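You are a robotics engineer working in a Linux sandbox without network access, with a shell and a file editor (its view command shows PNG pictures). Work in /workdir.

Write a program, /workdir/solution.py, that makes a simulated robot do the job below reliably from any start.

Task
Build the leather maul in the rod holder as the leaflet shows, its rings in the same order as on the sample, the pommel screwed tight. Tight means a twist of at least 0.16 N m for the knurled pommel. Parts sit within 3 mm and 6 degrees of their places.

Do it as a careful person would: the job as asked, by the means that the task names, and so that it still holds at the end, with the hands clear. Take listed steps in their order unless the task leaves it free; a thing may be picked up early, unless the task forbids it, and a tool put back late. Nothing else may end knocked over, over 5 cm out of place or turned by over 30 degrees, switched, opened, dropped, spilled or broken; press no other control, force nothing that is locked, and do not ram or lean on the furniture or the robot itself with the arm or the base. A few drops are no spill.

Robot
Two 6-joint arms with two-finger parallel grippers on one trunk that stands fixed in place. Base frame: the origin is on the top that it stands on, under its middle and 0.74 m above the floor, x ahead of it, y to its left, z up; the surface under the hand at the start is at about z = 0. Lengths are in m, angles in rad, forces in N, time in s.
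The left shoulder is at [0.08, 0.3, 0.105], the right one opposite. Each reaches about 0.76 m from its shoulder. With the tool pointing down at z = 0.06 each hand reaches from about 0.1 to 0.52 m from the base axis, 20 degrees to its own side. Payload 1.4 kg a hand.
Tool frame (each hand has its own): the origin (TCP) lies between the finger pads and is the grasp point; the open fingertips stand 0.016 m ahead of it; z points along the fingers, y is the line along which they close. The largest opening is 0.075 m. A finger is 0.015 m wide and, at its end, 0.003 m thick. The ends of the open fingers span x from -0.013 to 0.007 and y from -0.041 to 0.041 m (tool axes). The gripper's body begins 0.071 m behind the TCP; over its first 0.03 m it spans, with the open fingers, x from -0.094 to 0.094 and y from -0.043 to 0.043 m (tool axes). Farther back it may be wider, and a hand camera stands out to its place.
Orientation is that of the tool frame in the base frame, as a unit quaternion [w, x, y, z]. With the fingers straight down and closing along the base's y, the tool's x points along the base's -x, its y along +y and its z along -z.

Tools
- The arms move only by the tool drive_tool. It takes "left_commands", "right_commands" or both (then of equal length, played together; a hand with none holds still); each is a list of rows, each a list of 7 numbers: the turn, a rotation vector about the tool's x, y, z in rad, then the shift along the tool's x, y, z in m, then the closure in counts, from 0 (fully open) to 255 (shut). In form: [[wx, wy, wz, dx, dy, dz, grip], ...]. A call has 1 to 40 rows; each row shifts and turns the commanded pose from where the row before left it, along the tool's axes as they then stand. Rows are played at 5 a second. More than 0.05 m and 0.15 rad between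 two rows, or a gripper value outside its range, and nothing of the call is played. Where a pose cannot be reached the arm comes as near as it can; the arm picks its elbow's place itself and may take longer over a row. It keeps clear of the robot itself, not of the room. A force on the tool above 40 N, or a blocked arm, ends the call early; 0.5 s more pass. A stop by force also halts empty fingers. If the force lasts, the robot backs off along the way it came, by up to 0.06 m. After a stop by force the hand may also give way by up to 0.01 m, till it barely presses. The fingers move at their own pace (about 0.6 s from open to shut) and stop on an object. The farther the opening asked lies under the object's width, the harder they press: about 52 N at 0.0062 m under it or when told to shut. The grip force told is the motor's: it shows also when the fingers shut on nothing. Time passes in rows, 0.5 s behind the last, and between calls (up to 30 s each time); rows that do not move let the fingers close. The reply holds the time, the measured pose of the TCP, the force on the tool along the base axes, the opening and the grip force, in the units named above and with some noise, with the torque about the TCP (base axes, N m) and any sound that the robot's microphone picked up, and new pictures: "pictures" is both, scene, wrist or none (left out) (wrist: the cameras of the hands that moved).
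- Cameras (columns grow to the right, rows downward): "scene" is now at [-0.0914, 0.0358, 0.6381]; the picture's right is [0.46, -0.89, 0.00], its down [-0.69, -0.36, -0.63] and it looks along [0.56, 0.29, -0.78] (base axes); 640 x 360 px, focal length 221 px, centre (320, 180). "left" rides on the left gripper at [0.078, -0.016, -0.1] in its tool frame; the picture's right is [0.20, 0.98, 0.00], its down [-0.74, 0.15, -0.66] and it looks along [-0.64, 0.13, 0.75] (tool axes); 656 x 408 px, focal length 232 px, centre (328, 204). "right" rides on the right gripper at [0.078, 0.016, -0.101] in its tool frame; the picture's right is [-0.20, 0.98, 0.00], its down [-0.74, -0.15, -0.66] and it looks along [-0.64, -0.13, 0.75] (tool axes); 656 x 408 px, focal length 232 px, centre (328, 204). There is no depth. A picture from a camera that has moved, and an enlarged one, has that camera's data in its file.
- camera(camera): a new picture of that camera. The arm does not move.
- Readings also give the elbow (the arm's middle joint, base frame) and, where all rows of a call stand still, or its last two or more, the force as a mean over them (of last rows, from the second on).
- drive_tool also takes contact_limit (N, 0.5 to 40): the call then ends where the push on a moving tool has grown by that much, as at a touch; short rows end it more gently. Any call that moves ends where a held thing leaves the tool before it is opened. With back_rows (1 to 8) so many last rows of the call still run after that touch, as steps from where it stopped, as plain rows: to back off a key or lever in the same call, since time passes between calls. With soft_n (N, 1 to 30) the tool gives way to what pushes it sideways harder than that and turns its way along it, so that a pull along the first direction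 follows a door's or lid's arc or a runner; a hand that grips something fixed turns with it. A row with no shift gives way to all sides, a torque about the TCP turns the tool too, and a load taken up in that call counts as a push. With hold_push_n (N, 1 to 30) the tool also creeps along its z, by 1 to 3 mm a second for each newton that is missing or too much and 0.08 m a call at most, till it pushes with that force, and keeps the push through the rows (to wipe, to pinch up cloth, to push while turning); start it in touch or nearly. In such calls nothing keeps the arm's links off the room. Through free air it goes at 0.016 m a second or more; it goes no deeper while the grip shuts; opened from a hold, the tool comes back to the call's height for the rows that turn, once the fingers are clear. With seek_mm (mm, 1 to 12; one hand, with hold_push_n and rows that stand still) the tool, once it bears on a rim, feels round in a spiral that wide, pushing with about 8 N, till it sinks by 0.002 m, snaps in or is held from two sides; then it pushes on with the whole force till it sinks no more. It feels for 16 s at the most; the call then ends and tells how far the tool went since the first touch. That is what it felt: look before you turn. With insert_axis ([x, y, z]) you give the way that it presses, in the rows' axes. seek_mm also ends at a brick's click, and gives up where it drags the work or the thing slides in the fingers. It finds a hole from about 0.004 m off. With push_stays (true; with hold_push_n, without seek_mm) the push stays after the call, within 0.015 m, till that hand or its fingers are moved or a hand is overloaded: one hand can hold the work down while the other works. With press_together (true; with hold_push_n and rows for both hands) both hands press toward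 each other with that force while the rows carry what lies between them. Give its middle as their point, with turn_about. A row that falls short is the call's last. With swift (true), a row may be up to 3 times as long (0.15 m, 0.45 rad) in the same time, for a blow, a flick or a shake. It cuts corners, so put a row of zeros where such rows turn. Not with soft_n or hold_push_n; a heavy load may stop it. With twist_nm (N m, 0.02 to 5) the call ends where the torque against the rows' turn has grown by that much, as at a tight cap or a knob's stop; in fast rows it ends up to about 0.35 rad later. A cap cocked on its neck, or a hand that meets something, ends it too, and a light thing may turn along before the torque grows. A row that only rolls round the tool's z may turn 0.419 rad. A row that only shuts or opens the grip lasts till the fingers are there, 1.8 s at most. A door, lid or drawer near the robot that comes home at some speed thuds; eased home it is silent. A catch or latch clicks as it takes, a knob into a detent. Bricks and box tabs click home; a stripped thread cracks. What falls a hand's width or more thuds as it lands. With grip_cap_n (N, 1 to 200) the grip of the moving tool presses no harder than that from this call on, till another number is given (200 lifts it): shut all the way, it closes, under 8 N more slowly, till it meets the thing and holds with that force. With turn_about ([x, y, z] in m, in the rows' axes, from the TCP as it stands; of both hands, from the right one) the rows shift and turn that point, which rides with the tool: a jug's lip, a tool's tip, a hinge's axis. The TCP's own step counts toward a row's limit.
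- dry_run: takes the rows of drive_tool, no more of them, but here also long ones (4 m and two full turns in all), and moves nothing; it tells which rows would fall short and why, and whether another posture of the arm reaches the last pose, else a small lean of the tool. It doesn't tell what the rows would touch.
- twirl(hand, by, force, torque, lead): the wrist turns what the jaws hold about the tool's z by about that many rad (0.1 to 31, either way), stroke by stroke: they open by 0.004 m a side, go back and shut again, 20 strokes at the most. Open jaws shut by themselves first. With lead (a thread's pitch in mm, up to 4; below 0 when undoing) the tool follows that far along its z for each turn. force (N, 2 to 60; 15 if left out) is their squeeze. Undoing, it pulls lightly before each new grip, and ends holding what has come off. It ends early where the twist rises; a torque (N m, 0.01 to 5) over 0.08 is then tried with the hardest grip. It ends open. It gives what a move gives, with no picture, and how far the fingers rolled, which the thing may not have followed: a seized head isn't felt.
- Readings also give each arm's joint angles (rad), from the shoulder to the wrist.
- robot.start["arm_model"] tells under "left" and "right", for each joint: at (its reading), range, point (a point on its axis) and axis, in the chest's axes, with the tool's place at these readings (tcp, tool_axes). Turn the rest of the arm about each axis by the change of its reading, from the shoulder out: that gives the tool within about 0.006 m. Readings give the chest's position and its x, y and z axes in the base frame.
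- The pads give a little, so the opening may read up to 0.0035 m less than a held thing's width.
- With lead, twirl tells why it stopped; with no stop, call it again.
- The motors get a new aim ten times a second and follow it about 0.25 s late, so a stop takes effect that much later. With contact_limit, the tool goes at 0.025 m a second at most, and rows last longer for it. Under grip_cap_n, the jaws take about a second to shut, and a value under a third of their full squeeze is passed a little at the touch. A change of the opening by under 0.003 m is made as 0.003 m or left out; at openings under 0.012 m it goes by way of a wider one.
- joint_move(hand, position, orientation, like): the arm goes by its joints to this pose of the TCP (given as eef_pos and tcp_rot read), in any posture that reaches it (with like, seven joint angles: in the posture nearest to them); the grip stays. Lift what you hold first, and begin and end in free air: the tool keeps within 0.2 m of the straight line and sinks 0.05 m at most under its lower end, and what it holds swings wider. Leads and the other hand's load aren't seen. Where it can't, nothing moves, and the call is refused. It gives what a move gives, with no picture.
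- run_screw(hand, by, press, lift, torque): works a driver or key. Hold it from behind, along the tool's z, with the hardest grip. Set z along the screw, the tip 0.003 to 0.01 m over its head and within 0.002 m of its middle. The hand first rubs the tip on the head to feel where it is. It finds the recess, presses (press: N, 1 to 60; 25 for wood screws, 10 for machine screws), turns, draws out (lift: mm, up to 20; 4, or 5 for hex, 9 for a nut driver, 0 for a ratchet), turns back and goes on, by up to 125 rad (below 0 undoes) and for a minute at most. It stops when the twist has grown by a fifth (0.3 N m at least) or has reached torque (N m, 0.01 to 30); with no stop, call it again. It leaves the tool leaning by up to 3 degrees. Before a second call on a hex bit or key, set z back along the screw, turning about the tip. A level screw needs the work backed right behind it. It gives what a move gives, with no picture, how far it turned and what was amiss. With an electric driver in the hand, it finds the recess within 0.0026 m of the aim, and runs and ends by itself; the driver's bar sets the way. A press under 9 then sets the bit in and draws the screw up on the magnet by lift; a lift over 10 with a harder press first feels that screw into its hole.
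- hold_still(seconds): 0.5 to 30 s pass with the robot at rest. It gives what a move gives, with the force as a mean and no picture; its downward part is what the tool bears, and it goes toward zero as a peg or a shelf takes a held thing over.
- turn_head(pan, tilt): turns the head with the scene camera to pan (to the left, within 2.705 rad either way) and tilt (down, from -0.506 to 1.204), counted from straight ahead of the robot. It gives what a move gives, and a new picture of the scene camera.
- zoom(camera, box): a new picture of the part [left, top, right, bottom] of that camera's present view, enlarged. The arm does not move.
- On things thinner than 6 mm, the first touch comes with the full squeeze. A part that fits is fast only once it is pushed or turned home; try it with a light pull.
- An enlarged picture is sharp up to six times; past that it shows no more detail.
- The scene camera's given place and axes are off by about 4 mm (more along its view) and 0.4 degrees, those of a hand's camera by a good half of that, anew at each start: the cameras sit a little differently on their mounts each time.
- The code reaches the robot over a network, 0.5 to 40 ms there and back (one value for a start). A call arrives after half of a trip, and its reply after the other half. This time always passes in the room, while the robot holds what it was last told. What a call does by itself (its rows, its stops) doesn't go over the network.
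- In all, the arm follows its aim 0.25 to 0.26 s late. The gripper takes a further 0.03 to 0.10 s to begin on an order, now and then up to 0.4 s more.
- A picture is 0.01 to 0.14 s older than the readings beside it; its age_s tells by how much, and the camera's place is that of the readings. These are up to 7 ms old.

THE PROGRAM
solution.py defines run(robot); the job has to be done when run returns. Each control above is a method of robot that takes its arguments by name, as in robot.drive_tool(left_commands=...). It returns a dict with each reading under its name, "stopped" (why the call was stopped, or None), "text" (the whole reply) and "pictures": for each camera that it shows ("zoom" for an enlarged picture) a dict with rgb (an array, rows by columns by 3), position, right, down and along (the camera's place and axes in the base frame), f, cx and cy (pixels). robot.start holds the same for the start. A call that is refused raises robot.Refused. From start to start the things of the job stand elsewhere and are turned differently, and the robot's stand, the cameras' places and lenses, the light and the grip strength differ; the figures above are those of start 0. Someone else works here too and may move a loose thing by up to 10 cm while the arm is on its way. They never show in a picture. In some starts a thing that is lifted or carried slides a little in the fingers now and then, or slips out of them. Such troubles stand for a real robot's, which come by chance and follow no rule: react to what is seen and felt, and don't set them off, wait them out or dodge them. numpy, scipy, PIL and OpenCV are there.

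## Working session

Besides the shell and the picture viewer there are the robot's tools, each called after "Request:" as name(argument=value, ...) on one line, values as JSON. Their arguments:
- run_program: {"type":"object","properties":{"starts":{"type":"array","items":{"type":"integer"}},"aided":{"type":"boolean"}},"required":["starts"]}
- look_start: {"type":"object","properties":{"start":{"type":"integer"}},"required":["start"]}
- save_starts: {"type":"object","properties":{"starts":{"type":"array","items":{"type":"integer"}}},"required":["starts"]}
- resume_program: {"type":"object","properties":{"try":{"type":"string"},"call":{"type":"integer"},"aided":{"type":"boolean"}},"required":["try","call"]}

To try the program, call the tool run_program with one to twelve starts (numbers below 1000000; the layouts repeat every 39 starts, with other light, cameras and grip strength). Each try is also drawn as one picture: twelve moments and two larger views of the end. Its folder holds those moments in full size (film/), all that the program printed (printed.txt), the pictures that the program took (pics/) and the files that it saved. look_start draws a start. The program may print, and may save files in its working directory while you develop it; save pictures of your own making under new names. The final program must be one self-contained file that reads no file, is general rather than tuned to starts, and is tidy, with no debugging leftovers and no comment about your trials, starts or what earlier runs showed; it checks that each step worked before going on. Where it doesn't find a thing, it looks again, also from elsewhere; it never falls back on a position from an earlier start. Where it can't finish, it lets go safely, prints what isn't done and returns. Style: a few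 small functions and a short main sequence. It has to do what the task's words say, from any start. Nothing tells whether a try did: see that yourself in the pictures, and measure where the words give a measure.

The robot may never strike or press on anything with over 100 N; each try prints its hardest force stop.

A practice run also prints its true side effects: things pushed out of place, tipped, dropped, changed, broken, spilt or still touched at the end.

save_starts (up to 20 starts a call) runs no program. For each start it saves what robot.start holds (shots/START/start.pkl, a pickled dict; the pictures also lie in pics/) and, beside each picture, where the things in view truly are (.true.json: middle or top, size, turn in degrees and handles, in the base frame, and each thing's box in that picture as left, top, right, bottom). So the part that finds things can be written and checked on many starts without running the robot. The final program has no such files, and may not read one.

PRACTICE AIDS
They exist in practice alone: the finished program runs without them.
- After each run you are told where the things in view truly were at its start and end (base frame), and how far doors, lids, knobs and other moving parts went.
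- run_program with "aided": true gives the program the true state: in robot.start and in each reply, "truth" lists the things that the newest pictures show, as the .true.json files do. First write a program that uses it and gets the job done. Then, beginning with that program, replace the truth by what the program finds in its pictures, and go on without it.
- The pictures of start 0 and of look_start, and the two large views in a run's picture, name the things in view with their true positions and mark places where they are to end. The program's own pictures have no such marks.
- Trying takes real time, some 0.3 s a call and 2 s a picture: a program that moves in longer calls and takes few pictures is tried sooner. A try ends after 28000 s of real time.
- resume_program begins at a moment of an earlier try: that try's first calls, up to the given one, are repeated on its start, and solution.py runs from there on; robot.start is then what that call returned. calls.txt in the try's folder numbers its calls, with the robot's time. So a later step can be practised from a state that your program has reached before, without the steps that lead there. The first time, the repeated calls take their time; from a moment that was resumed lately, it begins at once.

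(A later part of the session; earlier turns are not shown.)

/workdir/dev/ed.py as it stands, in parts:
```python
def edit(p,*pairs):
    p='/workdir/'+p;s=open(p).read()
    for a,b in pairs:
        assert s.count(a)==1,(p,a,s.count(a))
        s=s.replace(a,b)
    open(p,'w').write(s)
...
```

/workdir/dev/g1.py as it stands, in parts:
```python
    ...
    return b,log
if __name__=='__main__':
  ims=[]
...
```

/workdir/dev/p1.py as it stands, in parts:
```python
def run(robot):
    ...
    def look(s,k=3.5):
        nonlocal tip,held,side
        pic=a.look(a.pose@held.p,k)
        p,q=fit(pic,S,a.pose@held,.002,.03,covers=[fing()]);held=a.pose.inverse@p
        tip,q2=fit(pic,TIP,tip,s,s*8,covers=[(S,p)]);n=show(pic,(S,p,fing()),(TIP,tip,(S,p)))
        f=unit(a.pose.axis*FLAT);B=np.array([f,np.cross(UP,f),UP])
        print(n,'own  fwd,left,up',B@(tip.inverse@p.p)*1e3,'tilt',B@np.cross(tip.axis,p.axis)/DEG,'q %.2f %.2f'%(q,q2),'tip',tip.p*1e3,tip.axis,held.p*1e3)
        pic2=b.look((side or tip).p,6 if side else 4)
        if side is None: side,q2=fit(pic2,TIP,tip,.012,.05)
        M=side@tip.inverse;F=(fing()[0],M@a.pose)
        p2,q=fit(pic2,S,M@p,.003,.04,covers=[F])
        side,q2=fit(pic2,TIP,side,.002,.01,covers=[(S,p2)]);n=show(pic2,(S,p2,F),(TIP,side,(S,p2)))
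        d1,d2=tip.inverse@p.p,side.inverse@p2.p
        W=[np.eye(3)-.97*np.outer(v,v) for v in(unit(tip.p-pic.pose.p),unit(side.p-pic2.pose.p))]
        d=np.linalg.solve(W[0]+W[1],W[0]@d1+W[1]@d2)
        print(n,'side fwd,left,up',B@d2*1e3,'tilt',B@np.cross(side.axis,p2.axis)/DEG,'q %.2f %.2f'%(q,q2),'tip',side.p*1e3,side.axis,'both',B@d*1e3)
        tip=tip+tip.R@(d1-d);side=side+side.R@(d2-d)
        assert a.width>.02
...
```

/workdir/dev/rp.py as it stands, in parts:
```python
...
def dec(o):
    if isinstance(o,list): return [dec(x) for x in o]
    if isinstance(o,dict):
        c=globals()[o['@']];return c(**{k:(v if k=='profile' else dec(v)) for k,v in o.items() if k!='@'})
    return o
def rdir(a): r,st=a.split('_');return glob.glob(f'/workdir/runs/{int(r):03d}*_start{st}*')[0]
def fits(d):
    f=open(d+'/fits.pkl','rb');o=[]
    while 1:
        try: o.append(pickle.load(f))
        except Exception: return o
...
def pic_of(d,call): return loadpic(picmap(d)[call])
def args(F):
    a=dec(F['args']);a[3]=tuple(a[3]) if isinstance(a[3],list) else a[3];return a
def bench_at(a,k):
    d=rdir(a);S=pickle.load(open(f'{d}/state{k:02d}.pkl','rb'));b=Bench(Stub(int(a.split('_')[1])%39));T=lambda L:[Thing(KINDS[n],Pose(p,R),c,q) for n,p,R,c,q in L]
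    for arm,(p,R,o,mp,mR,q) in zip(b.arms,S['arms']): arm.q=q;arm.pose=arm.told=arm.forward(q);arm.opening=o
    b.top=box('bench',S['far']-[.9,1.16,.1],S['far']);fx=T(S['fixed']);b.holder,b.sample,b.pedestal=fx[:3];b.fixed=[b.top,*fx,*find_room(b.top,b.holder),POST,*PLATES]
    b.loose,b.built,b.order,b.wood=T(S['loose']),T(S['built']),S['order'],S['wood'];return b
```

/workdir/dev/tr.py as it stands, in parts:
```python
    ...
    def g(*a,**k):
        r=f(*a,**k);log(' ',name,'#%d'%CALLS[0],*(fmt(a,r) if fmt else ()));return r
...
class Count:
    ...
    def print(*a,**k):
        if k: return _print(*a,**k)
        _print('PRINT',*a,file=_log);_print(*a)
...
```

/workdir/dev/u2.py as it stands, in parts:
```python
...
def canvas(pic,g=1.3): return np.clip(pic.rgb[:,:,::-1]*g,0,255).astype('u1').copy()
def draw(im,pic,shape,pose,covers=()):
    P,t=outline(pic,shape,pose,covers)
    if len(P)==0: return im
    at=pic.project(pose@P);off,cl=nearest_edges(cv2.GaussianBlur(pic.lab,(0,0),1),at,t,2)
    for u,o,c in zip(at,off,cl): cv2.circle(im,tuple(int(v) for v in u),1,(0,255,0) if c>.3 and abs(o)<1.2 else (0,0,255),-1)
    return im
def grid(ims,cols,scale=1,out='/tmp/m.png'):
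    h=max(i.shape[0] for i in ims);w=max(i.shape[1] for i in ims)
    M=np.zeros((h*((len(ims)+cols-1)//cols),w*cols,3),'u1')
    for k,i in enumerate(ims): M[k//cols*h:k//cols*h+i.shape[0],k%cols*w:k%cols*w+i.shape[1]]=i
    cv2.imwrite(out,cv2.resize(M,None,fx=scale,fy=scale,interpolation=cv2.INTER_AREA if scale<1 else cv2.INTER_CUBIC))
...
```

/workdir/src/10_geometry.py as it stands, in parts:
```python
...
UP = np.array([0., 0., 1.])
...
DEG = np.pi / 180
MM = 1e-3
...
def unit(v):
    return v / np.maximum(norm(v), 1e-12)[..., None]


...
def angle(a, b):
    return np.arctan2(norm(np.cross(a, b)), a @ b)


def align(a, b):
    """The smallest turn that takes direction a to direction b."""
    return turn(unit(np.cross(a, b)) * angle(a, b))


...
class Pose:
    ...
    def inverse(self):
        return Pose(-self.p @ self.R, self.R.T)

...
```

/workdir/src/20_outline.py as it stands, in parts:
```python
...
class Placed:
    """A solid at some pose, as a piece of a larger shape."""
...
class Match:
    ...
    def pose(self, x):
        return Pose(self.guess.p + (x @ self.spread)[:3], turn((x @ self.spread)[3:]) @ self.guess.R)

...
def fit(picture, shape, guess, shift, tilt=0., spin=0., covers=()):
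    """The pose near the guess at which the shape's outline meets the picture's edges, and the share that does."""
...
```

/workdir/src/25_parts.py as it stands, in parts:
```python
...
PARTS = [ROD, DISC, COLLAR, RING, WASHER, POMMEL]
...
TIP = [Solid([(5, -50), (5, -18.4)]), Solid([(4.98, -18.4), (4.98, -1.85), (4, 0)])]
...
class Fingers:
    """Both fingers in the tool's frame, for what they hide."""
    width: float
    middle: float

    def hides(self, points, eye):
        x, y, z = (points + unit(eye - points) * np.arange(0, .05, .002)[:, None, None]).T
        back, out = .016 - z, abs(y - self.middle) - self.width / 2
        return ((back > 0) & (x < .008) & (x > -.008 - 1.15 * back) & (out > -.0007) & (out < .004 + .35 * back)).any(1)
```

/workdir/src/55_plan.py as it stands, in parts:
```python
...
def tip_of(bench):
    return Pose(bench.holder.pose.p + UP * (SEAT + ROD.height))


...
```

```bash
cd /workdir; cat src/70_fit.py src/80_screw.py src/90_main.py; cat dev/tr.py dev/mk.sh dev/rp.py dev/w.py dev/lg.sh dev/sum.sh
```

```text
# ---------------------------------------------------------------- putting the maul together

class Aim:
    """The mouth at which a held part has to enter, as the hand sees it."""

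    def __init__(self, bench, arm, mouth, step):
        options = [(cost + confusion(bench, (pose @ arm.mount).p) + bench.whim(), pose) for cost, pose in stations(bench, arm, arm.held, step)]
        if not options:
            raise Trouble(f"the {arm.held.kind.name} cannot be brought to its place in this grip")
        self.bench, self.arm, self.mouth, self.station = bench, arm, mouth, min(options, key=lambda option: option[0])[1]

    def pose(self, height):
        """The tool's pose with the part so high over the mouth."""
        return mate(self.arm.held, self.station, self.mouth + self.mouth.axis * height)

    def enter(self):
        """Centres the part over the mouth and lowers it in."""
        arm = self.arm
        for _ in range(4):
            for doubt in (.002, .001, .001, .001, .001):
                miss = self.look(doubt)
                if norm(miss * FLAT) < self.play and miss[2] < .005:
                    break
                arm.nudge(self.pose(.003), arm.held.pose.p, slack(.4, 1, spin=self.twist))
            arm.refuge = self.pose(.04)
            arm.nudge(self.pose(-.003), arm.held.pose.p, slack(.4, 1, .05), 1)
            depth = self.push()
            if depth > .0035:
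                return
            arm.glide([arm.pose + UP * (.008 + depth)], .006)
        raise Trouble(f"the {arm.held.kind.name} does not go in")


class SocketAim(Aim):
    """The rod's hexagon and the holder's socket."""
    play, twist = .0006, .012

    def __init__(self, bench, arm):
        inspect(arm)
        super().__init__(bench, arm, bench.holder.pose + UP * HOLDER.height, 60)

    def pose(self, height):
        poses = [self.mouth @ (spin + UP * height) @ self.arm.held.pose.inverse for spin in headings(0, 360, 60)]
        return min(poses, key=lambda pose: angle(pose.axis, self.station.axis))

    def look(self, doubt, zoom=2):
        """Measures anew, and gives the rod's foot from the mouth; without doubt, the mouth stays as it was seen."""
        arm, holder = self.arm, self.mouth @ Pose(-UP * HOLDER.height)
        picture = arm.look(arm.pose @ arm.held.pose.p, zoom)
        rod = see_held(arm, picture, .004, [(HOLDER.shape[1:], holder)])
        if doubt:
            holder = certain(fit(picture, HOLDER.shape + SOCKET, holder, doubt, 6 * doubt, 6 * doubt, [(ROD.shape, rod)]), HOLDER.name, .4)
            self.mouth = holder @ Pose(UP * HOLDER.height)
        return self.mouth.inverse @ rod.p

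    def approach(self):
        """Carries the rod to just over the socket, by way of a place from which the whole holder is in sight."""
        arm, back = self.arm, -unit(self.station.axis * FLAT) * .025
        self.bench.travel(arm, arm.solve(self.pose(.044)))
        inspect(arm)
        arm.refuge = self.pose(.044)
        arm.glide([self.pose(.026) + back])
        self.look(.01, 1.4)
        arm.glide([self.pose(.012) + back])
        self.look(.003, 1.7)
        arm.glide([self.pose(.008)], .008)

    def push(self):
        """Pushes on, feels round if the hexagon bears on the rim, and gives how deep it is."""
        self.arm.glide([self.pose(-.007)], .004)
        if -self.look(0)[2] < .0035:
            self.arm.press(-self.mouth.axis, 4, .6, seek_mm=2)
        return -self.look(0)[2]


class TipAim(Aim):
    """A part and the rod's tip; their distance from the hand is checked from the side by the other hand."""
    play, twist = .0007, .1

    def __init__(self, bench, arm):
        tip, self.watcher, self.side = tip_of(bench), bench.other(arm), None
        super().__init__(bench, arm, bench.sightings.get((arm, "own"), tip), 15)
        self.stack = [Solid([(part.kind.radius / MM, ((part.pose.p - tip.p)[2] + z) / MM) for z in (0, part.kind.height)])
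                      for part in bench.built[1:][-4:]]

    def look(self, doubt, zoom=3.5):
        """Measures anew, and gives the held part's place from the tip."""
        arm, first = self.arm, self.side is None
        picture = arm.look((arm.pose @ arm.held.pose.p + self.mouth.p) / 2 - UP * .015 * first, zoom)
        part = see_held(arm, picture, .005 if first else .002)
        covers = [(arm.held.kind.shape, part), arm.fingers()]
        if first:
            tip = certain(fit(picture, TIP + self.stack, self.mouth, doubt, 6 * doubt, covers=covers), "rod's tip", .45)
            self.side = self.find_from_side(part, tip)
        else:
            tip = certain(fit(picture, TIP, self.mouth, doubt, 6 * doubt, covers=covers + [(self.stack, self.mouth)]), "rod's tip")
        self.mouth = part @ self.from_side(part, tip, unit(tip.p - picture.pose.p))
        self.bench.sightings.update({(arm, "own"): self.mouth, (self.watcher, "side"): self.side})
        return self.mouth.inverse @ part.p

    def find_from_side(self, part, tip):
        """The tip in the other hand's camera, known by the part that hangs over it."""
        side = self.bench.sightings.get((self.watcher, "side"), tip_of(self.bench))
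        side.R = align(tip.axis, side.axis) @ tip.R
        picture = self.watcher.look(side @ (UP * .01), 2.5)
        shape = TIP + self.stack + [Placed(self.arm.held.kind.shape[0], tip.inverse @ part)]
        covers = [(self.arm.fingers()[0], side @ tip.inverse @ self.arm.pose)]
        return certain(fit(picture, shape, side, leeway(side.p - picture.pose.p, 0, .014), .05, covers=covers), "rod's tip from the side", .3)

    def from_side(self, part, tip, ray):
        """The tip's pose from the part, with what the own camera cannot tell along its ray taken from the side."""
        kind, fingers = self.arm.held.kind, self.arm.fingers()[0]
        picture = self.watcher.look((self.side.p + self.side @ (tip.inverse @ part.p)) / 2, 6)
        across, frame = unit(self.side.p - picture.pose.p), self.side @ tip.inverse
        covers = [(kind.shape, frame @ part), (fingers, frame @ self.arm.pose), (self.stack, self.side)]
        self.side = certain(fit(picture, TIP, self.side, leeway(across, 0, .002), .015, covers=covers), "rod's tip from the side")
        frame = self.side @ tip.inverse
        shift, covers = np.transpose([frame.R @ ray * .002, across * .005, UP * .0002]), [(fingers, frame @ self.arm.pose)]
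        seen = certain(fit(picture, kind.shape, frame @ part, shift, (0, .03), covers=covers), f"{kind.name} from the side")
        self.side += shift[:, 1] * np.linalg.solve(shift, seen.p - frame @ part.p)[1]
        return seen.inverse @ self.side

    def approach(self):
        """Carries the part to just over the tip."""
        self.bench.travel(self.arm, self.arm.solve(self.pose(.04)))
        self.bench.travel(self.watcher, watch_posture(self.bench, self.watcher))
        self.look(.011, 1.8)
        self.arm.refuge = self.pose(.04)
        self.arm.glide([self.pose(.03), self.pose(.012)])

    def push(self):
        """Pushes on, and gives how deep the tip is in the part."""
        self.arm.glide([self.pose(-.009)], .004)
        miss = self.look(.001)
        return -miss[2] if norm(miss * FLAT) < .002 else 0


def seat_rod(bench, arm):
    """Stands the rod with its hexagon in the holder's socket."""
    aim = SocketAim(bench, arm)
    aim.approach()
    aim.enter()
    arm.glide([aim.pose(SEAT - HOLDER.height)], .004)
    arm.refuge = None
    release(arm)


def thread(bench, arm):
    """Puts a part on the rod and lets it slide home."""
    aim = TipAim(bench, arm)
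    aim.approach()
    aim.enter()
    arm.glide([aim.pose(0) + UP * -plunge(bench)], .01)
    arm.jaws(gape(arm.held.kind))
    arm.held = None
    arm.bear(arm.q)
    arm.glide([arm.refuge], .02)


def landed(bench, kind):
    """Whether the head's camera sees the next part in its place."""
    place, rod = next_seat(bench), [(ROD.shape, bench.built[0].pose)] if bench.built else []
    if kind is POMMEL:
        place, rod = place + UP * .008, []
    picture = enlarge(bench.robot, "scene", bench.wide, bench.wide.project(place @ (UP * kind.height / 2)), 2.5 if kind is ROD else 6)
    arms = [([arm.balls(arm.q) for arm in bench.arms], Pose(np.zeros(3)))]
    shift = np.transpose([UP * .008, unit(np.cross(UP, place.p - picture.pose.p)) * .002, np.zeros(3)])
    pose, quality = fit(picture, ROD.shape[1:] if kind is ROD else kind.shape, place, shift, covers=rod + arms)
    return quality > .42 and norm(pose.p - place.p) < (.012 if kind is POMMEL else .005)


def tighten(bench):
    pass


# ---------------------------------------------------------------- the job

MOST_SETBACKS = 25


def sequence(bench):
    """The parts in the order in which they go on: kind and leather."""
    rings = [(RING, name) for name in bench.order]
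    return [(ROD, None)] + [(DISC, None)] * DISC.count + [(COLLAR, None), *rings, (WASHER, None), (POMMEL, None)]


def find(bench, kind, name):
    """The loose parts of a kind and a leather; if none is known, the hands look for one."""
    for _ in itertools.chain([None], bench.look_around(kind)):
        parts = [part for part in bench.loose if part.kind is kind and (name is None or leather(part.colour) == name)]
        if parts:
            return parts
    raise Trouble(f"no {kind.name} of the right kind is in sight")


def back_off(arm):
    """Draws a hand clear of its work; it opens unless it carries something."""
    if arm.held and arm.width < .002:
        arm.held = None
    if not arm.held and not arm.opening:
        arm.jaws(max(arm.width + .02, .05))
    arm.bear(arm.q)
    refuge, arm.refuge = arm.refuge, None
    if refuge:
        arm.glide([refuge], .012)


def add_part(bench, kind, name):
    """Fetches the next part and puts it in its place."""
    arm = fetch(bench, find(bench, kind, name), serving(bench, kind))
    place = seat_rod if kind is ROD else thread
    try:
        place(bench, arm)
    except Trouble:
        back_off(arm)
        if not arm.held:
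            raise
        bench.setbacks += 1
        place(bench, arm)
    if not landed(bench, kind):
        bench.park()
        if not landed(bench, kind):
            raise Trouble(f"the {kind.name} is not in its place")
    bench.add(kind)


def clear_hands(bench):
    for arm in bench.arms:
        back_off(arm)
        if arm.held:
            put_down(bench, arm)
    bench.park()


def take_stock(bench):
    """Empties the hands and sees how far the maul is and where the parts are."""
    clear_hands(bench)
    if bench.order:
        for kind, _ in sequence(bench)[len(bench.built):][:1]:
            if landed(bench, kind):
                bench.add(kind)
    if bench.missing(POMMEL) or any(part.kind is POMMEL for part in bench.loose):
        bench.survey()


def build(bench):
    take_stock(bench)
    for kind, name in sequence(bench)[len(bench.built):]:
        add_part(bench, kind, name)
    tighten(bench)
    clear_hands(bench)


def run(robot):
    bench, troubles = Bench(robot), (Trouble, robot.Refused)
    for arm in bench.arms:
        with suppress(*troubles):
            rise(arm)
    for _ in range(MOST_SETBACKS):
        try:
            build(bench)
            print("The maul is built and its pommel is tight.")
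            return
        except troubles as trouble:
            print(f"Setback: {trouble}.")
            bench.setbacks += 1
    with suppress(*troubles):
        clear_hands(bench)
    print(f"Not done: {len(bench.built)} of {sum(kind.count for kind in PARTS)} parts are in place, and the pommel is not tight.")


# ================= dev tracing
import time,pickle,base64,traceback,dataclasses
np.set_printoptions(precision=2, suppress=True, linewidth=200)
_log=open('log.txt','w',buffering=1);_fits=open('fits.pkl','wb');CALLS=[0];_N=[0];_t0=time.time();RT=[0.]
def log(*a): print(*a,file=_log)
def enc(o):
    if isinstance(o,(list,tuple)): return [enc(x) for x in o]
    if dataclasses.is_dataclass(o): return {'@':type(o).__name__,**{f.name:enc(getattr(o,f.name)) for f in dataclasses.fields(o)}}
    return o
def _name(shape):
    for k in(*PARTS,HOLDER,SAMPLE):
        if shape[0] is k.shape[0] or k is ROD and shape[0] is k.shape[1]: return k.name.split()[-1]
    return 'tip' if shape[0] is TIP[0] else '?'
_fit=fit;_enlarge=enlarge
def enlarge(robot,camera,view,pixel,zoom):
    p=_enlarge(robot,camera,view,pixel,zoom);p.call=CALLS[0];p.cam=camera;return p
def fit(picture,shape,guess,shift,tilt=0.,spin=0.,covers=()):
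    pose,q=_fit(picture,shape,guess,shift,tilt,spin,covers)
    if hasattr(picture,'call'):
        import sys;who=sys._getframe(1);who=(who.f_back if who.f_code.co_name[0]=='<' else who).f_code.co_name
        pickle.dump(dict(call=picture.call,who=who,name=_name(shape),cam=picture.pose.p,args=enc([shape,guess,shift,tilt,spin,list(covers)]),pose=enc(pose),q=q),_fits);_fits.flush()
        log('   fit #%d'%picture.call,picture.cam[0],who,_name(shape),'q%.2f'%q,'d',(pose.p-guess.p)*1e3,'tilt %.1f'%(angle(pose.axis,guess.axis)/DEG))
    return pose,q
def trace(cls,name,fmt=None):
    f=getattr(cls,name) if cls else globals()[name]
    def g(*a,**k):
        r=f(*a,**k);log(' ',name,'#%d'%CALLS[0],*(fmt(a,r) if fmt else ()));return r
    setattr(cls,name,g) if cls else globals().__setitem__(name,g)
class Count:
    def __init__(s,r): s.r=r;s.start=r.start;s.Refused=r.Refused
    def __getattr__(s,n):
        def f(**k):
            CALLS[0]+=1
            try: r=getattr(s.r,n)(**k)
            except s.Refused as e: log('  REFUSED #%d'%CALLS[0],n,e);raise
            RT[0]=r.get('time',RT[0])
            N=[l for l in r["text"].split("\n") if l and not l.startswith(("left_","right_","chest","head","time","left joints","right joints",'stops so far','picture','camera','zoom')) and 'joints allow' not in l]
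            if N and n not in('zoom','camera','turn_head'): log('  NOTE #%d'%CALLS[0],n,N)
            return r
        return f
_init=Trouble.__init__
def _tinit(s,*a): _init(s,*a);log('TROUBLE #%d'%CALLS[0],*a)
Trouble.__init__=_tinit
for _c in(TipAim,SocketAim): trace(_c,'look',lambda a,r:('miss',r*1e3,'held',a[0].arm.held.pose.p*1e3));trace(_c,'push',lambda a,r:(r,))
trace(Arm,'nudge',lambda a,r:((a[1]@a[2]-a[0].pose@a[2])*1e3,))
trace(Arm,'glide',lambda a,r:((a[1][-1].p-a[0].pose.p)*1e3,a[0].reply[a[0].hand+'_ft_force']))
trace(Arm,'press',lambda a,r:(a[0].pose.p*1e3,))
trace(Arm,'jaws',lambda a,r:(a[0].width,))
trace(None,'landed',lambda a,r:(r,))
trace(Bench,'survey',lambda a,r:(a[0].order,'\n    '+'; '.join('%s %s %.2f'%(leather(t.colour) if t.kind is RING else t.kind.name.split()[-1],(t.pose.p*1e3).round().astype(int),t.quality)+' tilt%d'%(angle(t.pose.axis,UP)/DEG)*int(t.pose.axis[2]<.99) for t in a[0].loose)))
_travel=Bench.travel
def _tr(b,arm,goal):
    c=CALLS[0];_travel(b,arm,goal)
    if CALLS[0]>c: log('  travel #%d'%CALLS[0],arm.hand,arm.pose.p*1e3,(arm.forward(goal).p-arm.pose.p)*1e3)
Bench.travel=_tr
_pick=pick
def pick(b,part,arm,hold,pose):
    log('  PICK',arm.hand,part.pose.p*1e3,'lean %.0f'%(angle(pose.axis,-UP)/DEG),'heading %.0f'%(np.arctan2(pose.axis[1],pose.axis[0])/DEG),hold.pose.p*1e3);return _pick(b,part,arm,hold,pose)
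def dump(b,name):
    f=lambda L:[(t.kind.name,t.pose.p,t.pose.R,t.colour,t.quality) for t in L]
    w=b.wide;pickle.dump(dict(fixed=f(b.fixed[1:-6]),loose=f(b.loose),built=f(b.built),far=b.top.corners.max(0),wood=b.wood,order=b.order,call=CALLS[0],
        arms=[(a.told.p,a.told.R,a.opening,a.mount.p,a.mount.R,a.q) for a in b.arms],
        wide=dict(f=w.f,cx=w.centre[0],cy=w.centre[1],position=w.pose.p,right=w.pose.R[:,0],down=w.pose.R[:,1],along=w.pose.R[:,2])),open(name,'wb'))
_add=add_part
def add_part(b,kind,name):
    log('STEP',len(b.built),kind.name,name,'#%d'%CALLS[0],'sim %.0f real %.0f'%(RT[0],time.time()-_t0));dump(b,'state%02d.pkl'%len(b.built));return _add(b,kind,name)
_tighten=tighten
def tighten(b):
    log('STEP tighten #%d'%CALLS[0],'sim %.0f real %.0f'%(RT[0],time.time()-_t0));dump(b,'state19.pkl');return _tighten(b)
_run=run
def run(robot):
    global print
    import builtins;_print=builtins.print
    def print(*a,**k):
        if k: return _print(*a,**k)
        _print('PRINT',*a,file=_log);_print(*a)
    try: _run(Count(robot))
    except Exception as e: log(traceback.format_exc());print('CRASH',repr(e))
    log('END #%d'%CALLS[0],'sim %.0f real %.0f'%(RT[0],time.time()-_t0))
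cd /workdir; cat src/*.py dev/tr.py > solution.py; echo "MOST_SETBACKS=${1:-4}" >> solution.py; python -m py_compile solution.py && python -m pyflakes solution.py 2>/dev/null | grep -v redefinition | head
from u2 import *
def dec(o):
    if isinstance(o,list): return [dec(x) for x in o]
    if isinstance(o,dict):
        c=globals()[o['@']];return c(**{k:(v if k=='profile' else dec(v)) for k,v in o.items() if k!='@'})
    return o
def rdir(a): r,st=a.split('_');return glob.glob(f'/workdir/runs/{int(r):03d}*_start{st}*')[0]
def fits(d):
    f=open(d+'/fits.pkl','rb');o=[]
    while 1:
        try: o.append(pickle.load(f))
        except Exception: return o
def picmap(d,_c={}):
    if d not in _c:
        zs=[int(l.split()[0]) for l in open(d+'/calls.txt') if l.split()[-1]=='zoom'];fs=sorted(glob.glob(d+'/pics/*zoom.png'),key=lambda f:int(os.path.basename(f).split('_')[0]))
        _c[d]=dict(zip(zs[::-1],fs[::-1]))
    return _c[d]
def pic_of(d,call): return loadpic(picmap(d)[call])
def args(F):
    a=dec(F['args']);a[3]=tuple(a[3]) if isinstance(a[3],list) else a[3];return a
def bench_at(a,k):
    d=rdir(a);S=pickle.load(open(f'{d}/state{k:02d}.pkl','rb'));b=Bench(Stub(int(a.split('_')[1])%39));T=lambda L:[Thing(KINDS[n],Pose(p,R),c,q) for n,p,R,c,q in L]
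    for arm,(p,R,o,mp,mR,q) in zip(b.arms,S['arms']): arm.q=q;arm.pose=arm.told=arm.forward(q);arm.opening=o
    b.top=box('bench',S['far']-[.9,1.16,.1],S['far']);fx=T(S['fixed']);b.holder,b.sample,b.pedestal=fx[:3];b.fixed=[b.top,*fx,*find_room(b.top,b.holder),POST,*PLATES]
    b.loose,b.built,b.order,b.wood=T(S['loose']),T(S['built']),S['order'],S['wood'];return b
from rp import *
cols,scale=int(sys.argv[1]),float(sys.argv[2]);ims=[]
for a in sys.argv[3:]:
    r,ns=a.split(':');d=rdir(r);FF=fits(d)
    for n in ns.split(','):
        raw=n[0]=='r';n=int(n.strip('r'));p=pic_of(d,n);im=canvas(p);L=[F for F in FF if F['call']==n]
        L=[max((F for F in L if F['name']==k),key=lambda F:F['q']) for k in dict.fromkeys(F['name'] for F in L)]
        for F in L*(not raw): A=args(F);draw(im,p,A[0],dec(F['pose']),A[5])
        cv2.putText(im,f'{r}:{n} '+' '.join('%.2f'%F['q'] for F in L),(4,20),0,.7,(255,255,0),2);ims.append(im)
os.system('rm -f /tmp/m.png');grid(ims,cols,scale)
# lg.sh run_start from to : log lines between two calls
d=$(ls -d /workdir/runs/$(printf %03d ${1%_*})_*start${1#*_}*|head -1); awk -v a=$2 -v b=$3 '{if(match($0,/#[0-9]+/)) n=substr($0,RSTART+1,RLENGTH-1)+0} n>=a&&n<=b' $d/log.txt | grep -vE "^    [a-z]+ \[" | sed 's/  */ /g; s/\[ /[/g; s/ \]/]/g; s/,//g' | cut -c1-${4:-110}
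# one line per run: steps, troubles
for d in /workdir/runs/$(printf %03d $1)_*; do echo "== $(basename $d) $(tail -1 $d/log.txt)"; awk '/^STEP/{s=$2} /^TROUBLE|REFUSED/{ $1="";printf "%s:%s |", s, substr($0,1,70)} /Error/{print}' $d/log.txt | sed 's/cannot be made out/?/g; s/leather //g; s/rawhide //g; s/ the / /g; s/stopped in //g'; echo; done
```

```bash
cd /workdir/dev
sh sum.sh 34; grep -h "NOTE" /workdir/runs/034_*/log.txt | grep -i "reach" | cut -c1-420 | sort | uniq | head -12; cat u2.py
```

```text
== 034_start157 END #882 sim 1175 real 1618
1: #65 disc from side ? |4: #187 disc from side ? |5: #243 disc from side ? |6: #307 brass collar from side ? |10: #458 ring from side ? |13: #602 ring from side ? |13: #606 ring from side ? |13: #640 ring from side ? |13: #643 ring from side ? |13: #676 ring from side ? |13: #681 ring from side ? |13: #714 ring from side ? |13: #719 ring from side ? |13: #753 ring from side ? |13: #757 rod's tip from side ? |13: #791 ring from side ? |13: #795 rod's tip from side ? |13: #829 ring from side ? |13: #834 ring from side ? |13: #867 ring from side ? |13: #872 ring from side ? |
== 034_start158 END #767 sim 1023 real 1330
2: #91 a pose is out of reach |3: #149 a pose is out of reach |3: #176 disc from side ? |3: #181 disc from side ? |4: #250 a pose is out of reach |4: #279 disc from side ? |4: #285 disc from side ? |4: #319 disc from side ? |4: #324 disc from side ? |13: #712 ring from side ? |13: #718 ring from side ? |13: #753 ring from side ? |13: #757 ring from side ? |
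== 034_start164 END #282 sim 481 real 613
5: #190 a pose is out of reach |5: #203 a pose is out of reach |5: #216 a pose is out of reach |5: #229 a pose is out of reach |5: #242 a pose is out of reach |5: #255 a pose is out of reach |5: #268 a pose is out of reach |5: #281 a pose is out of reach |
== 034_start165 END #285 sim 428 real 609
1: #66 disc from side ? |5: #192 a pose is out of reach |5: #206 a pose is out of reach |5: #219 a pose is out of reach |5: #232 a pose is out of reach |5: #245 a pose is out of reach |5: #258 a pose is out of reach |5: #271 a pose is out of reach |5: #284 a pose is out of reach |
  NOTE #148 drive_tool ["left hand out of reach, approached as far as the arm can: row 3 (row 3: the arm would meet the robot's body; short by 0.006 m and 0.0 rad)"]
  NOTE #189 drive_tool ["left hand out of reach, approached as far as the arm can: row 32 (row 32: the arm would meet the robot's body; short by 0.006 m and 0.035 rad)"]
  NOTE #191 drive_tool ["left hand out of reach, approached as far as the arm can: row 22 (row 22: the arm would meet the robot's body; short by 0.007 m and 0.035 rad)"]
  NOTE #202 drive_tool ["left hand out of reach, approached as far as the arm can: row 32 (row 32: the arm would meet the robot's body; short by 0.006 m and 0.035 rad)"]
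  NOTE #205 drive_tool ["left hand out of reach, approached as far as the arm can: row 19 (row 19: the arm would meet the robot's body; short by 0.018 m and 0.07 rad)"]
  NOTE #215 drive_tool ["left hand out of reach, approached as far as the arm can: row 32 (row 32: the arm would meet the robot's body; short by 0.006 m and 0.035 rad)"]
  NOTE #218 drive_tool ["left hand out of reach, approached as far as the arm can: row 20 (row 20: the arm would meet the robot's body; short by 0.024 m and 0.105 rad)"]
  NOTE #228 drive_tool ["left hand out of reach, approached as far as the arm can: row 32 (row 32: the arm would meet the robot's body; short by 0.006 m and 0.035 rad)"]
  NOTE #231 drive_tool ["left hand out of reach, approached as far as the arm can: row 19 (row 19: the arm would meet the robot's body; short by 0.018 m and 0.07 rad)"]
  NOTE #241 drive_tool ["left hand out of reach, approached as far as the arm can: row 32 (row 32: the arm would meet the robot's body; short by 0.007 m and 0.035 rad)"]
  NOTE #244 drive_tool ["left hand out of reach, approached as far as the arm can: row 19 (row 19: the arm would meet the robot's body; short by 0.02 m and 0.07 rad)"]
  NOTE #249 drive_tool ["left hand out of reach, approached as far as the arm can: row 3 (row 3: the arm would meet the robot's body; short by 0.006 m and 0.0 rad)"]
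import sys,json,glob,pickle,os
sys.path.insert(0,'/workdir/dev')
for f in sorted(glob.glob('/workdir/src/[0-8]*.py')): exec(compile(open(f).read(),f,'exec'))
np.set_printoptions(precision=2,suppress=True,linewidth=170)
def loadpic(f):
    p=json.load(open(f[:-4]+'.json'));p['rgb']=cv2.imread(f)[:,:,::-1].copy();o=Picture(p);o.file=f;return o
def onplane(pic,uv,z):
    d=pic.ray(np.array(uv,float));return pic.pose.p+d*(z-pic.pose.p[2])/d[2]
def canvas(pic,g=1.3): return np.clip(pic.rgb[:,:,::-1]*g,0,255).astype('u1').copy()
def draw(im,pic,shape,pose,covers=()):
    P,t=outline(pic,shape,pose,covers)
    if len(P)==0: return im
    at=pic.project(pose@P);off,cl=nearest_edges(cv2.GaussianBlur(pic.lab,(0,0),1),at,t,2)
    for u,o,c in zip(at,off,cl): cv2.circle(im,tuple(int(v) for v in u),1,(0,255,0) if c>.3 and abs(o)<1.2 else (0,0,255),-1)
    return im
def grid(ims,cols,scale=1,out='/tmp/m.png'):
    h=max(i.shape[0] for i in ims);w=max(i.shape[1] for i in ims)
    M=np.zeros((h*((len(ims)+cols-1)//cols),w*cols,3),'u1')
    for k,i in enumerate(ims): M[k//cols*h:k//cols*h+i.shape[0],k%cols*w:k%cols*w+i.shape[1]]=i
    cv2.imwrite(out,cv2.resize(M,None,fx=scale,fy=scale,interpolation=cv2.INTER_AREA if scale<1 else cv2.INTER_CUBIC))
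class Stub:
    def __init__(s,n):
        s.start=pickle.load(open(f'/workdir/shots/{n}/start.pkl','rb'))
def arms_of(n):
    r=Stub(n);return [Arm(r,h) for h in('left','right')]
def survey_dir(n): return (glob.glob(f'/workdir/runs/029_start{156+n}')+glob.glob(f'/workdir/runs/0[12][0129]_start{117+n}')+glob.glob(f'/workdir/runs/018_start{n}'))[0]
def tiles_of(n): return [loadpic(f) for f in sorted(glob.glob(survey_dir(n)+'/pics/*zoom.png'))]
def truth_of(n):
    T=pickle.load(open(survey_dir(n)+'/truth.pkl','rb'))[0];o=[]
    for f in glob.glob(f'/workdir/shots/{n}/pics/*.true.json'):
        j=json.load(open(f));T=T+(j if isinstance(j,list) else j.get('things',[]))
    for t in T:
        if 'centre' in t and not any(u['name']==t['name'] and norm(np.subtract(u['centre'],t['centre']))<.012 for u in o): o.append(t)
    return o
def wide_of(n): return loadpic(sorted(glob.glob(survey_dir(n)+'/pics/*scene.png'))[-1])
def view_of(n,_c={}):
    if not _c: _c.update(pickle.load(open('/tmp/views.pkl','rb')))
    return Picture(_c[n])
def crop(im,u,r=70,s=1.5,text=''):
    u=np.array(u).astype(int)+r;c=cv2.resize(cv2.copyMakeBorder(im,r,r,r,r,0)[max(u[1]-r,0):u[1]+r,max(u[0]-r,0):u[0]+r],None,fx=s,fy=s)
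    cv2.putText(c,text,(2,14),0,.45,(255,255,0),1);return c
def scan_of(n):
    v=view_of(n);return Scan(v,np.median(v.rgb[550:700,700:1000],(0,1)).astype('f4'))
def parked_arms(n):
    A=arms_of(n)
    for a,q in zip(A,pickle.load(open(survey_dir(n)+'/truth.pkl','rb'))[1]): a.q=q;a.pose=a.told=a.forward(q)
    return A
KINDS={k.name:k for k in(ROD,DISC,COLLAR,RING,WASHER,POMMEL,STAND,HOLDER,MAT,LEAFLET,SAMPLE,PEDESTAL)}
def saved(n):
    T,far=pickle.load(open(f'/tmp/fix{n}.pkl','rb'));return [Thing(KINDS[k],Pose(p,R),c,q) for k,p,R,q,c in T],far
def bench_of(n,rod=True):
    b=Bench(Stub(n));T,far=saved(n)
    for a in b.arms: a.q=PARKED.copy();a.pose=a.told=a.forward(a.q)
    b.top=box('bench',far-[.9,1.16,.1],far);b.holder,b.sample,b.pedestal=T[:3];fx=[t for t in T if t.colour is None]
    b.fixed=[b.top,*fx,*find_room(b.top,b.holder),POST,*PLATES]
    for t in T:
        if t.colour is not None and b.missing(t.kind): b.loose.append(t)
    if rod and n!=31: b.loose.append(Thing(ROD,Pose(*pickle.load(open(f'/tmp/rod{n}.pkl','rb')))))
    return b
```

```bash
cd /workdir/dev; sh lg.sh 34_157 50 110 130; echo ......; sh lg.sh 34_158 170 200 130
```

```text
 glide #50 [1.29 -0.78 4.11] [0.7 0.6 -0.8]
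 fit #51 s landed rod q0.79 d [-0.05 -0.15 -1.46] tilt 0.0
 landed #51 True
STEP 1 rawhide disc None #51 sim 76 real 124
 PICK right [332.4 47.3 9.] lean 40 heading 45 [7.75 0. 18.82]
 travel #52 right [327.4 40.5 84.4] [0.64 2.45 -1.]
 fit #53 r locate disc q0.80 d [-2.82 -12.7 -6.37] tilt 2.6
 glide #54 [1.77 0.73 -0.12] [-1.2 -0.3 0.1]
 fit #55 r locate disc q0.73 d [1.42 0.81 0.05] tilt 0.1
 glide #56 [0.87 1.07 -1.67] [-1.3 -0.9 -0.2]
 nudge #57 [0.74 0.49 -0.54]
 glide #58 [-1.23 0.47 -1.57] [0.0 -0.5 1.2]
 jaws #59 0.0554
 glide #60 [-0.4 0.9 5.6] [2.5 2.2 -1.5]
 travel #61 right [308.6 -146.3 309.2] [0.43 1.28 -0.8]
 travel #62 left [227.8 3.8 316.8] [1.87 1.5 3.2]
 fit #63 r see_held disc q0.76 d [0.34 0.51 1.66] tilt 0.3
 fit #63 r look tip q0.81 d [-2.47 -11.83 -10.65] tilt 4.4
 fit #64 l find_from_side tip q0.44 d [2.96 6.8 -16.28] tilt 1.0
 fit #65 l from_side tip q0.54 d [-0.38 -0.39 0.34] tilt 1.1
 fit #65 l from_side disc q0.30 d [1.53 1.18 -1.15] tilt 0.8
TROUBLE #65 the rawhide disc from the side cannot be made out
 fit #66 r see_held disc q0.76 d [0.02 0.03 0.01] tilt 0.0
 fit #66 r look tip q0.81 d [-2.48 -11.82 -10.67] tilt 4.3
 fit #67 l find_from_side tip q0.44 d [3.14 6.95 -16.34] tilt 0.7
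 fit #68 l from_side tip q0.56 d [-0.58 -0.56 0.43] tilt 1.3
 fit #68 l from_side disc q0.38 d [3.42 -1.3 -2.1] tilt 1.3
 look #68 miss [1.33 9.36 52.31] held [6.23 0.29 17.92]
 glide #69 [0.08 -0.04 0.94] [0.1 0.2 0.7]
 fit #70 r see_held disc q0.82 d [-0.23 -0.43 -0.41] tilt 0.1
 fit #70 r look tip q0.76 d [0.65 2.03 -0.79] tilt 0.4
 fit #71 l from_side tip q0.59 d [0.31 0.32 -0.29] tilt 0.8
 fit #71 l from_side disc q0.41 d [3.28 -2.76 -2.28] tilt 0.0
 look #71 miss [0. -2.09 10.17] held [6.81 0.03 18.]
 nudge #76 [-0.22 -0.2 -0.73]
 fit #77 r see_held disc q0.80 d [-0.1 0.36 0.18] tilt 0.3
 fit #77 r look tip q0.94 d [1.48 -0.62 -0.74] tilt 0.1
 fit #78 l from_side tip q0.87 d [-0.45 -0.14 -0.44] tilt 0.7
 fit #78 l from_side disc q0.46 d [1.28 0.28 -0.35] tilt 0.6
 look #78 miss [-0.3 1.6 4.34] held [6.62 0.39 17.91]
 nudge #83 [-0.34 0.1 0.13]
 fit #84 r see_held disc q0.80 d [0.02 -0.11 0.04] tilt 0.0
 fit #84 r look tip q0.92 d [0.54 1.09 -0.45] tilt 0.0
 fit #85 l from_side tip q0.87 d [0. 0.02 -0.06] tilt 0.1
 fit #85 l from_side disc q0.43 d [0.81 0.45 -0.29] tilt 0.2
 look #85 miss [0.67 -0.96 2.96] held [6.62 0.28 17.86]
 nudge #87 [0.08 -0.3 -0.07]
 fit #88 r see_held disc q0.80 d [-0.05 -0.09 -0.21] tilt 0.0
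 fit #88 r look tip q0.92 d [0.65 0.62 -0.47] tilt 0.0
 fit #89 l from_side tip q0.87 d [-0.06 0.06 -0.26] tilt 0.1
 fit #89 l from_side disc q0.43 d [1.12 0.19 -0.38] tilt 0.1
 look #89 miss [0.16 -0.02 2.97] held [6.82 0.23 17.97]
 nudge #90 [0.64 0.84 1.77]
 glide #91 [0.02 0.29 -1.42] [-0.1 0.9 1.2]
 fit #92 r see_held disc q0.80 d [0.26 0.25 0.11] tilt 0.1
 fit #92 r look tip q0.93 d [1.11 0.23 0.05] tilt 0.1
 fit #93 l from_side tip q0.92 d [-0.06 -0.01 -0.09] tilt 0.2
 fit #93 l from_side disc q0.44 d [0.02 0.43 0.19] tilt 0.4
 look #93 miss [-0.57 -0.22 -7.46] held [6.48 0.31 18.09]
 push #93 0.00746027255222953
 glide #94 [0.23 -0.38 -1.11] [0.0 0.6 0.7]
 NOTE #95 drive_tool ['heard: thud']
 jaws #95 0.075
 glide #96 [-2.58 -1.47 1.22] [0.6 -0.2 -0.8]
 fit #97 s landed disc q0.82 d [-0.09 -0.26 -0.5] tilt 0.0
 landed #97 True
STEP 2 rawhide disc None #97 sim 121 real 182
 PICK right [332.12 136.95 9.] lean 40 heading 45 [7.75 0. 18.82]
 travel #98 left [316.8 258. 586.] [0.85 -1.36 -0.74]
 travel #99 right [323.7 132.5 79.3] [4.06 0.1 4.1]
 fit #100 r locate disc q0.82 d [0.77 -13.99 -3.94] tilt 2.5
 glide #101 [0.25 1.99 -2.81] [-1.7 -2.2 0.3]
 fit #102 r locate disc q0.75 d [-1.12 2.14 -0.66] tilt 0.1
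 glide #103 [1.04 1.06 -1.97] [0.1 -0.1 1.3]
 nudge #106 [0.33 -1.63 -1.6]
 glide #107 [-1.16 0.26 -1.57] [-0.8 -1.1 1.2]
 jaws #108 0.0554
 glide #109 [-0.4 0.4 8.8] [2.2 3.3 -0.3]
 travel #110 right [308.7 -152.3 301.5] [-0.63 -0.74 -2.46]
......
 jaws #170 0.0538
 glide #171 [-0.4 0.4 -0.2] [0.1 -0.4 -1.6]
 travel #172 left [302.9 152. 313.3] [-1.09 1.89 -1.58]
 travel #173 right [247.8 -105.4 315.1] [-0.82 -0.04 4.93]
 fit #174 l see_held disc q0.70 d [-1.28 -2.45 2.24] tilt 0.3
 fit #174 l look tip q0.72 d [5.21 -0.51 -1.13] tilt 2.4
 fit #175 r find_from_side tip q0.49 d [-0.02 -0.44 -3.03] tilt 4.4
 fit #176 r from_side tip q0.55 d [-0.18 0.07 0.05] tilt 0.7
 fit #176 r from_side disc q0.29 d [0.83 -0.84 -0.59] tilt 0.7
TROUBLE #176 the rawhide disc from the side cannot be made out
 travel #177 left [304.1 158. 311.] [0.11 -0.56 -1.49]
 travel #178 right [292.7 -54.2 315.9] [2.83 -0.79 4.1]
 fit #179 l see_held disc q0.70 d [-0.1 -0.2 -0.39] tilt 0.2
 fit #179 l look tip q0.69 d [4.94 -2.32 -1.56] tilt 3.5
 fit #180 r find_from_side tip q0.40 d [0.45 -0.14 0.24] tilt 5.6
 fit #181 r from_side tip q0.48 d [-0.48 0.22 0.09] tilt 0.5
 fit #181 r from_side disc q0.33 d [-1.75 -12.2 0.33] tilt 2.1
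TROUBLE #181 the rawhide disc from the side cannot be made out
PRINT Setback: the rawhide disc from the side cannot be made out.
 fit #182 l see_held disc q0.72 d [0.07 -0.06 -0.12] tilt 0.1
 travel #183 left [290.2 567.3 70.2] [3.68 0.56 2.45]
 fit #184 l see_held disc q0.59 d [0.08 -0.73 0.55] tilt 0.1
 glide #185 [1.34 1.17 1.] [0.1 0.5 0.7]
 nudge #185 [1.44 1.25 -0.96]
 press #187 [297.8 574.6 22.6]
 jaws #188 0.0746
 glide #189 [-0.4 -1. -0.8] [2.5 0.6 0.0]
 travel #190 left [313.7 254.2 588.7] [3.62 2.45 -3.51]
 travel #191 right [316.7 -261.5 585.6] [0.72 4.9 -0.46]
 fit #192 s landed disc q0.67 d [-0.05 0.14 -15.77] tilt 0.0
 landed #192 False
```

```bash
cd /workdir/dev; python w.py 3 .75 34_157:65,85,307,602 34_158:181,712
```

```text
(no output)
```

View /tmp/m.png

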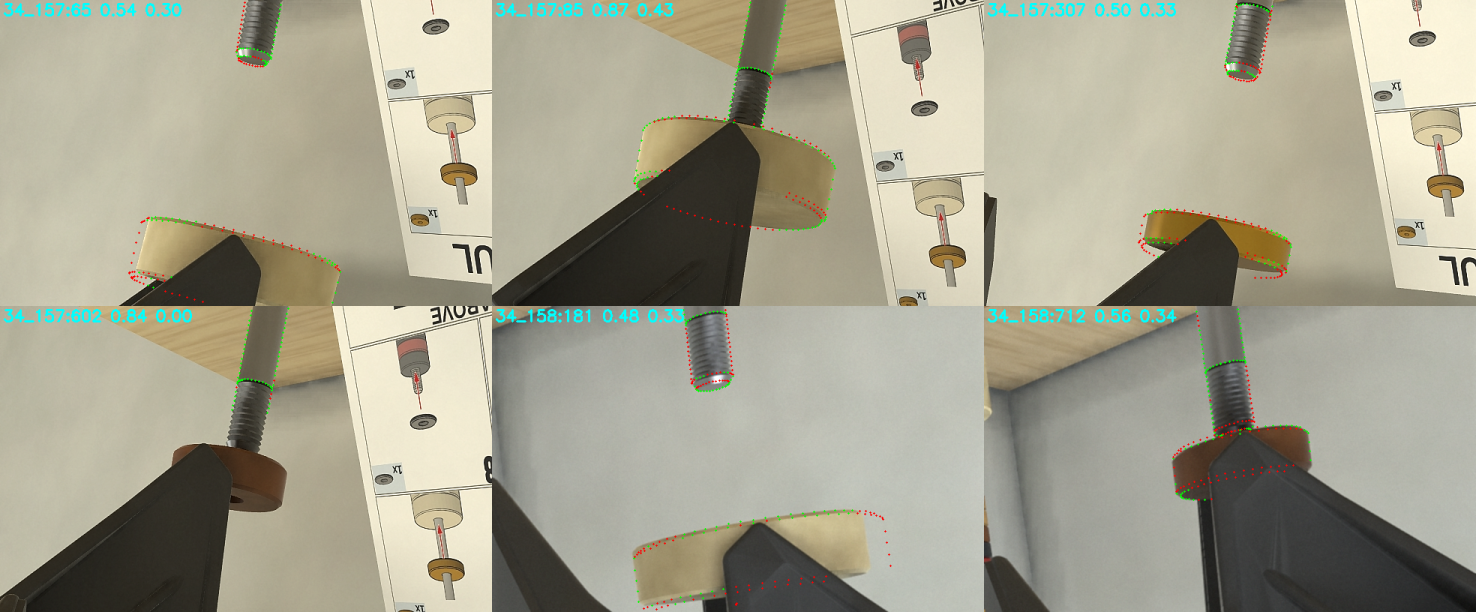

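```bash
cd /workdir/dev; cat ed.py; python - <<'E'
from ed import *
edit('/workdir/src/25_parts.py',('''    """Both fingers in the tool's frame, for what they hide."""
    width: float
    middle: float
''','''    """Both fingers in the tool's frame."""
    width: float
    middle: float

    def edges(self, eye):
        """The outline of the nearer finger's end."""
        corners = np.array([[8, 0, -14], [8, 0, 16], [-8, 0, 16], [-36, 0, -8.3]]) * MM
        corners[:, 1] = self.middle + np.sign(eye[1]) * (self.width / 2 + MM)
        return np.linspace(corners[:-1], corners[1:], 18)[1:-1].reshape(-1, 3), np.tile(unit(np.diff(corners, axis=0)), (16, 1))
'''))
E
cat > s1.py <<'E'
from rp import *
def looks(a):
    """(own picture call, kind, part, tip, stack, fingers, armpose, [side calls], first)"""
    d=rdir(a);FF=fits(d);o=[]
    for i,F in enumerate(FF):
        if F['who']=='look' and F['name']=='tip' and i+1<len(FF) and 'side' in FF[i+1]['who']:
            H=FF[i-1];A=args(H);kind=next(k for k in PARTS if k.name.endswith(H['name']));T=args(F)
            first=len(T[5])==2;stack=T[0][2:] if first else T[5][2][0]
            calls=sorted({G['call'] for G in FF[i+1:i+4] if 'side' in G['who'] and G['call']<=F['call']+2})
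            o.append(dict(call=F['call'],kind=kind,part=dec(H['pose']),tip=dec(F['pose']),stack=stack,fingers=A[5][0][0],arm=A[5][0][1],calls=calls,first=first,eye=F['cam'],old=args(FF[i+1])[1],
               last=[G for G in FF[i+1:i+4] if 'side' in G['who'] and G['call']<=F['call']+2][-1]))
    return d,o
if __name__=='__main__':
    ims=[]
    for a in sys.argv[1:]:
        r,ns=a.split(':');d,L=looks(r);b=bench_at(r,1)
        for l in L:
            if l['first'] and (ns=='all' or str(l['call']) in ns.split(',')):
                p=pic_of(d,l['calls'][0]);side=tip_of(b);tip,part=l['tip'],l['part'];side.R=align(tip.axis,side.axis)@tip.R
                shape=l['kind'].shape+[Placed(l['fingers'],part.inverse@l['arm'])];g=side@tip.inverse@part
                seen,q=fit(p,shape,g,.014,.05,.05)
                frame=seen@part.inverse;ray=side.R@tip.R.T@unit(tip.p-l['eye'])
                g2=side+(seen.p-g.p)
                t,q2=fit(p,TIP+l['stack'],g2,np.transpose([ray*.005,UP*.001,unit(np.cross(UP,side.p-p.pose.p))*.002]),.04,covers=[(shape,seen)])
                print(r,l['call'],l['kind'].name[-6:],'%.2f %.2f'%(q,q2),(seen.p-g.p)*1e3,'range %.1f'%(unit(g.p-p.pose.p)@(seen.p-g.p)*1e3),(t.p-g2.p)*1e3,'tilt %.1f %.1f'%(angle(seen.axis,g.axis)/DEG,angle(t.axis,UP)/DEG))
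                im=canvas(p);draw(im,p,shape,seen);draw(im,p,TIP+l['stack'],t,[(shape,seen)]);cv2.putText(im,f"{r}:{l['call']} {q:.2f} {q2:.2f}",(4,20),0,.7,(255,255,0),2);ims.append(im)
    grid(ims[:9],3,.75)
E
python s1.py 34_157:63,305,755,599 34_158:174,179,277,710 34_165:64
```

```text
def edit(p,*pairs):
    p='/workdir/'+p;s=open(p).read()
    for a,b in pairs:
        assert s.count(a)==1,(p,a,s.count(a))
        s=s.replace(a,b)
    open(p,'w').write(s)
def cut(p,a,b,new):
    p='/workdir/'+p;s=open(p).read();assert s.count(a)==1,(a,s.count(a));i=s.index(a);j=s.index(b,i+1) if b else len(s)
    open(p,'w').write(s[:i]+new+s[j:])Traceback (most recent call last):
  File "<stdin>", line 2, in <module>
  File "/workdir/dev/ed.py", line 2, in edit
    p='/workdir/'+p;s=open(p).read()
                      ~~~~^^^
FileNotFoundError: [Errno 2] No such file or directory: '/workdir//workdir/src/25_parts.py'
Traceback (most recent call last):
  File "/workdir/dev/s1.py", line 21, in <module>
    seen,q=fit(p,shape,g,.014,.05,.05)
           ~~~^^^^^^^^^^^^^^^^^^^^^^^^
  File "/workdir/src/20_outline.py", line 247, in fit
    found = [match.refine(x) for x in match.search()] or [(np.zeros(len(match.spread)), 0.)]
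                                      ~~~~~~~~~~~~^^
  File "/workdir/src/20_outline.py", line 212, in search
    points, along = self.outline(best)
                    ~~~~~~~~~~~~^^^^^^
  File "/workdir/src/20_outline.py", line 196, in outline
    return outline(self.picture, self.shape, self.pose(x), self.covers)
  File "/workdir/src/20_outline.py", line 163, in outline
    free = ~np.any([other.hides(points, eye) & (other is not solid) for other in shape], 0)
                    ~~~~~~~~~~~^^^^^^^^^^^^^
  File "/workdir/src/20_outline.py", line 105, in hides
    return self.solid.hides(self.pose.inverse @ points, self.pose.inverse @ eye)
           ^^^^^^^^^^^^^^^^
AttributeError: 'list' object has no attribute 'hides'
```

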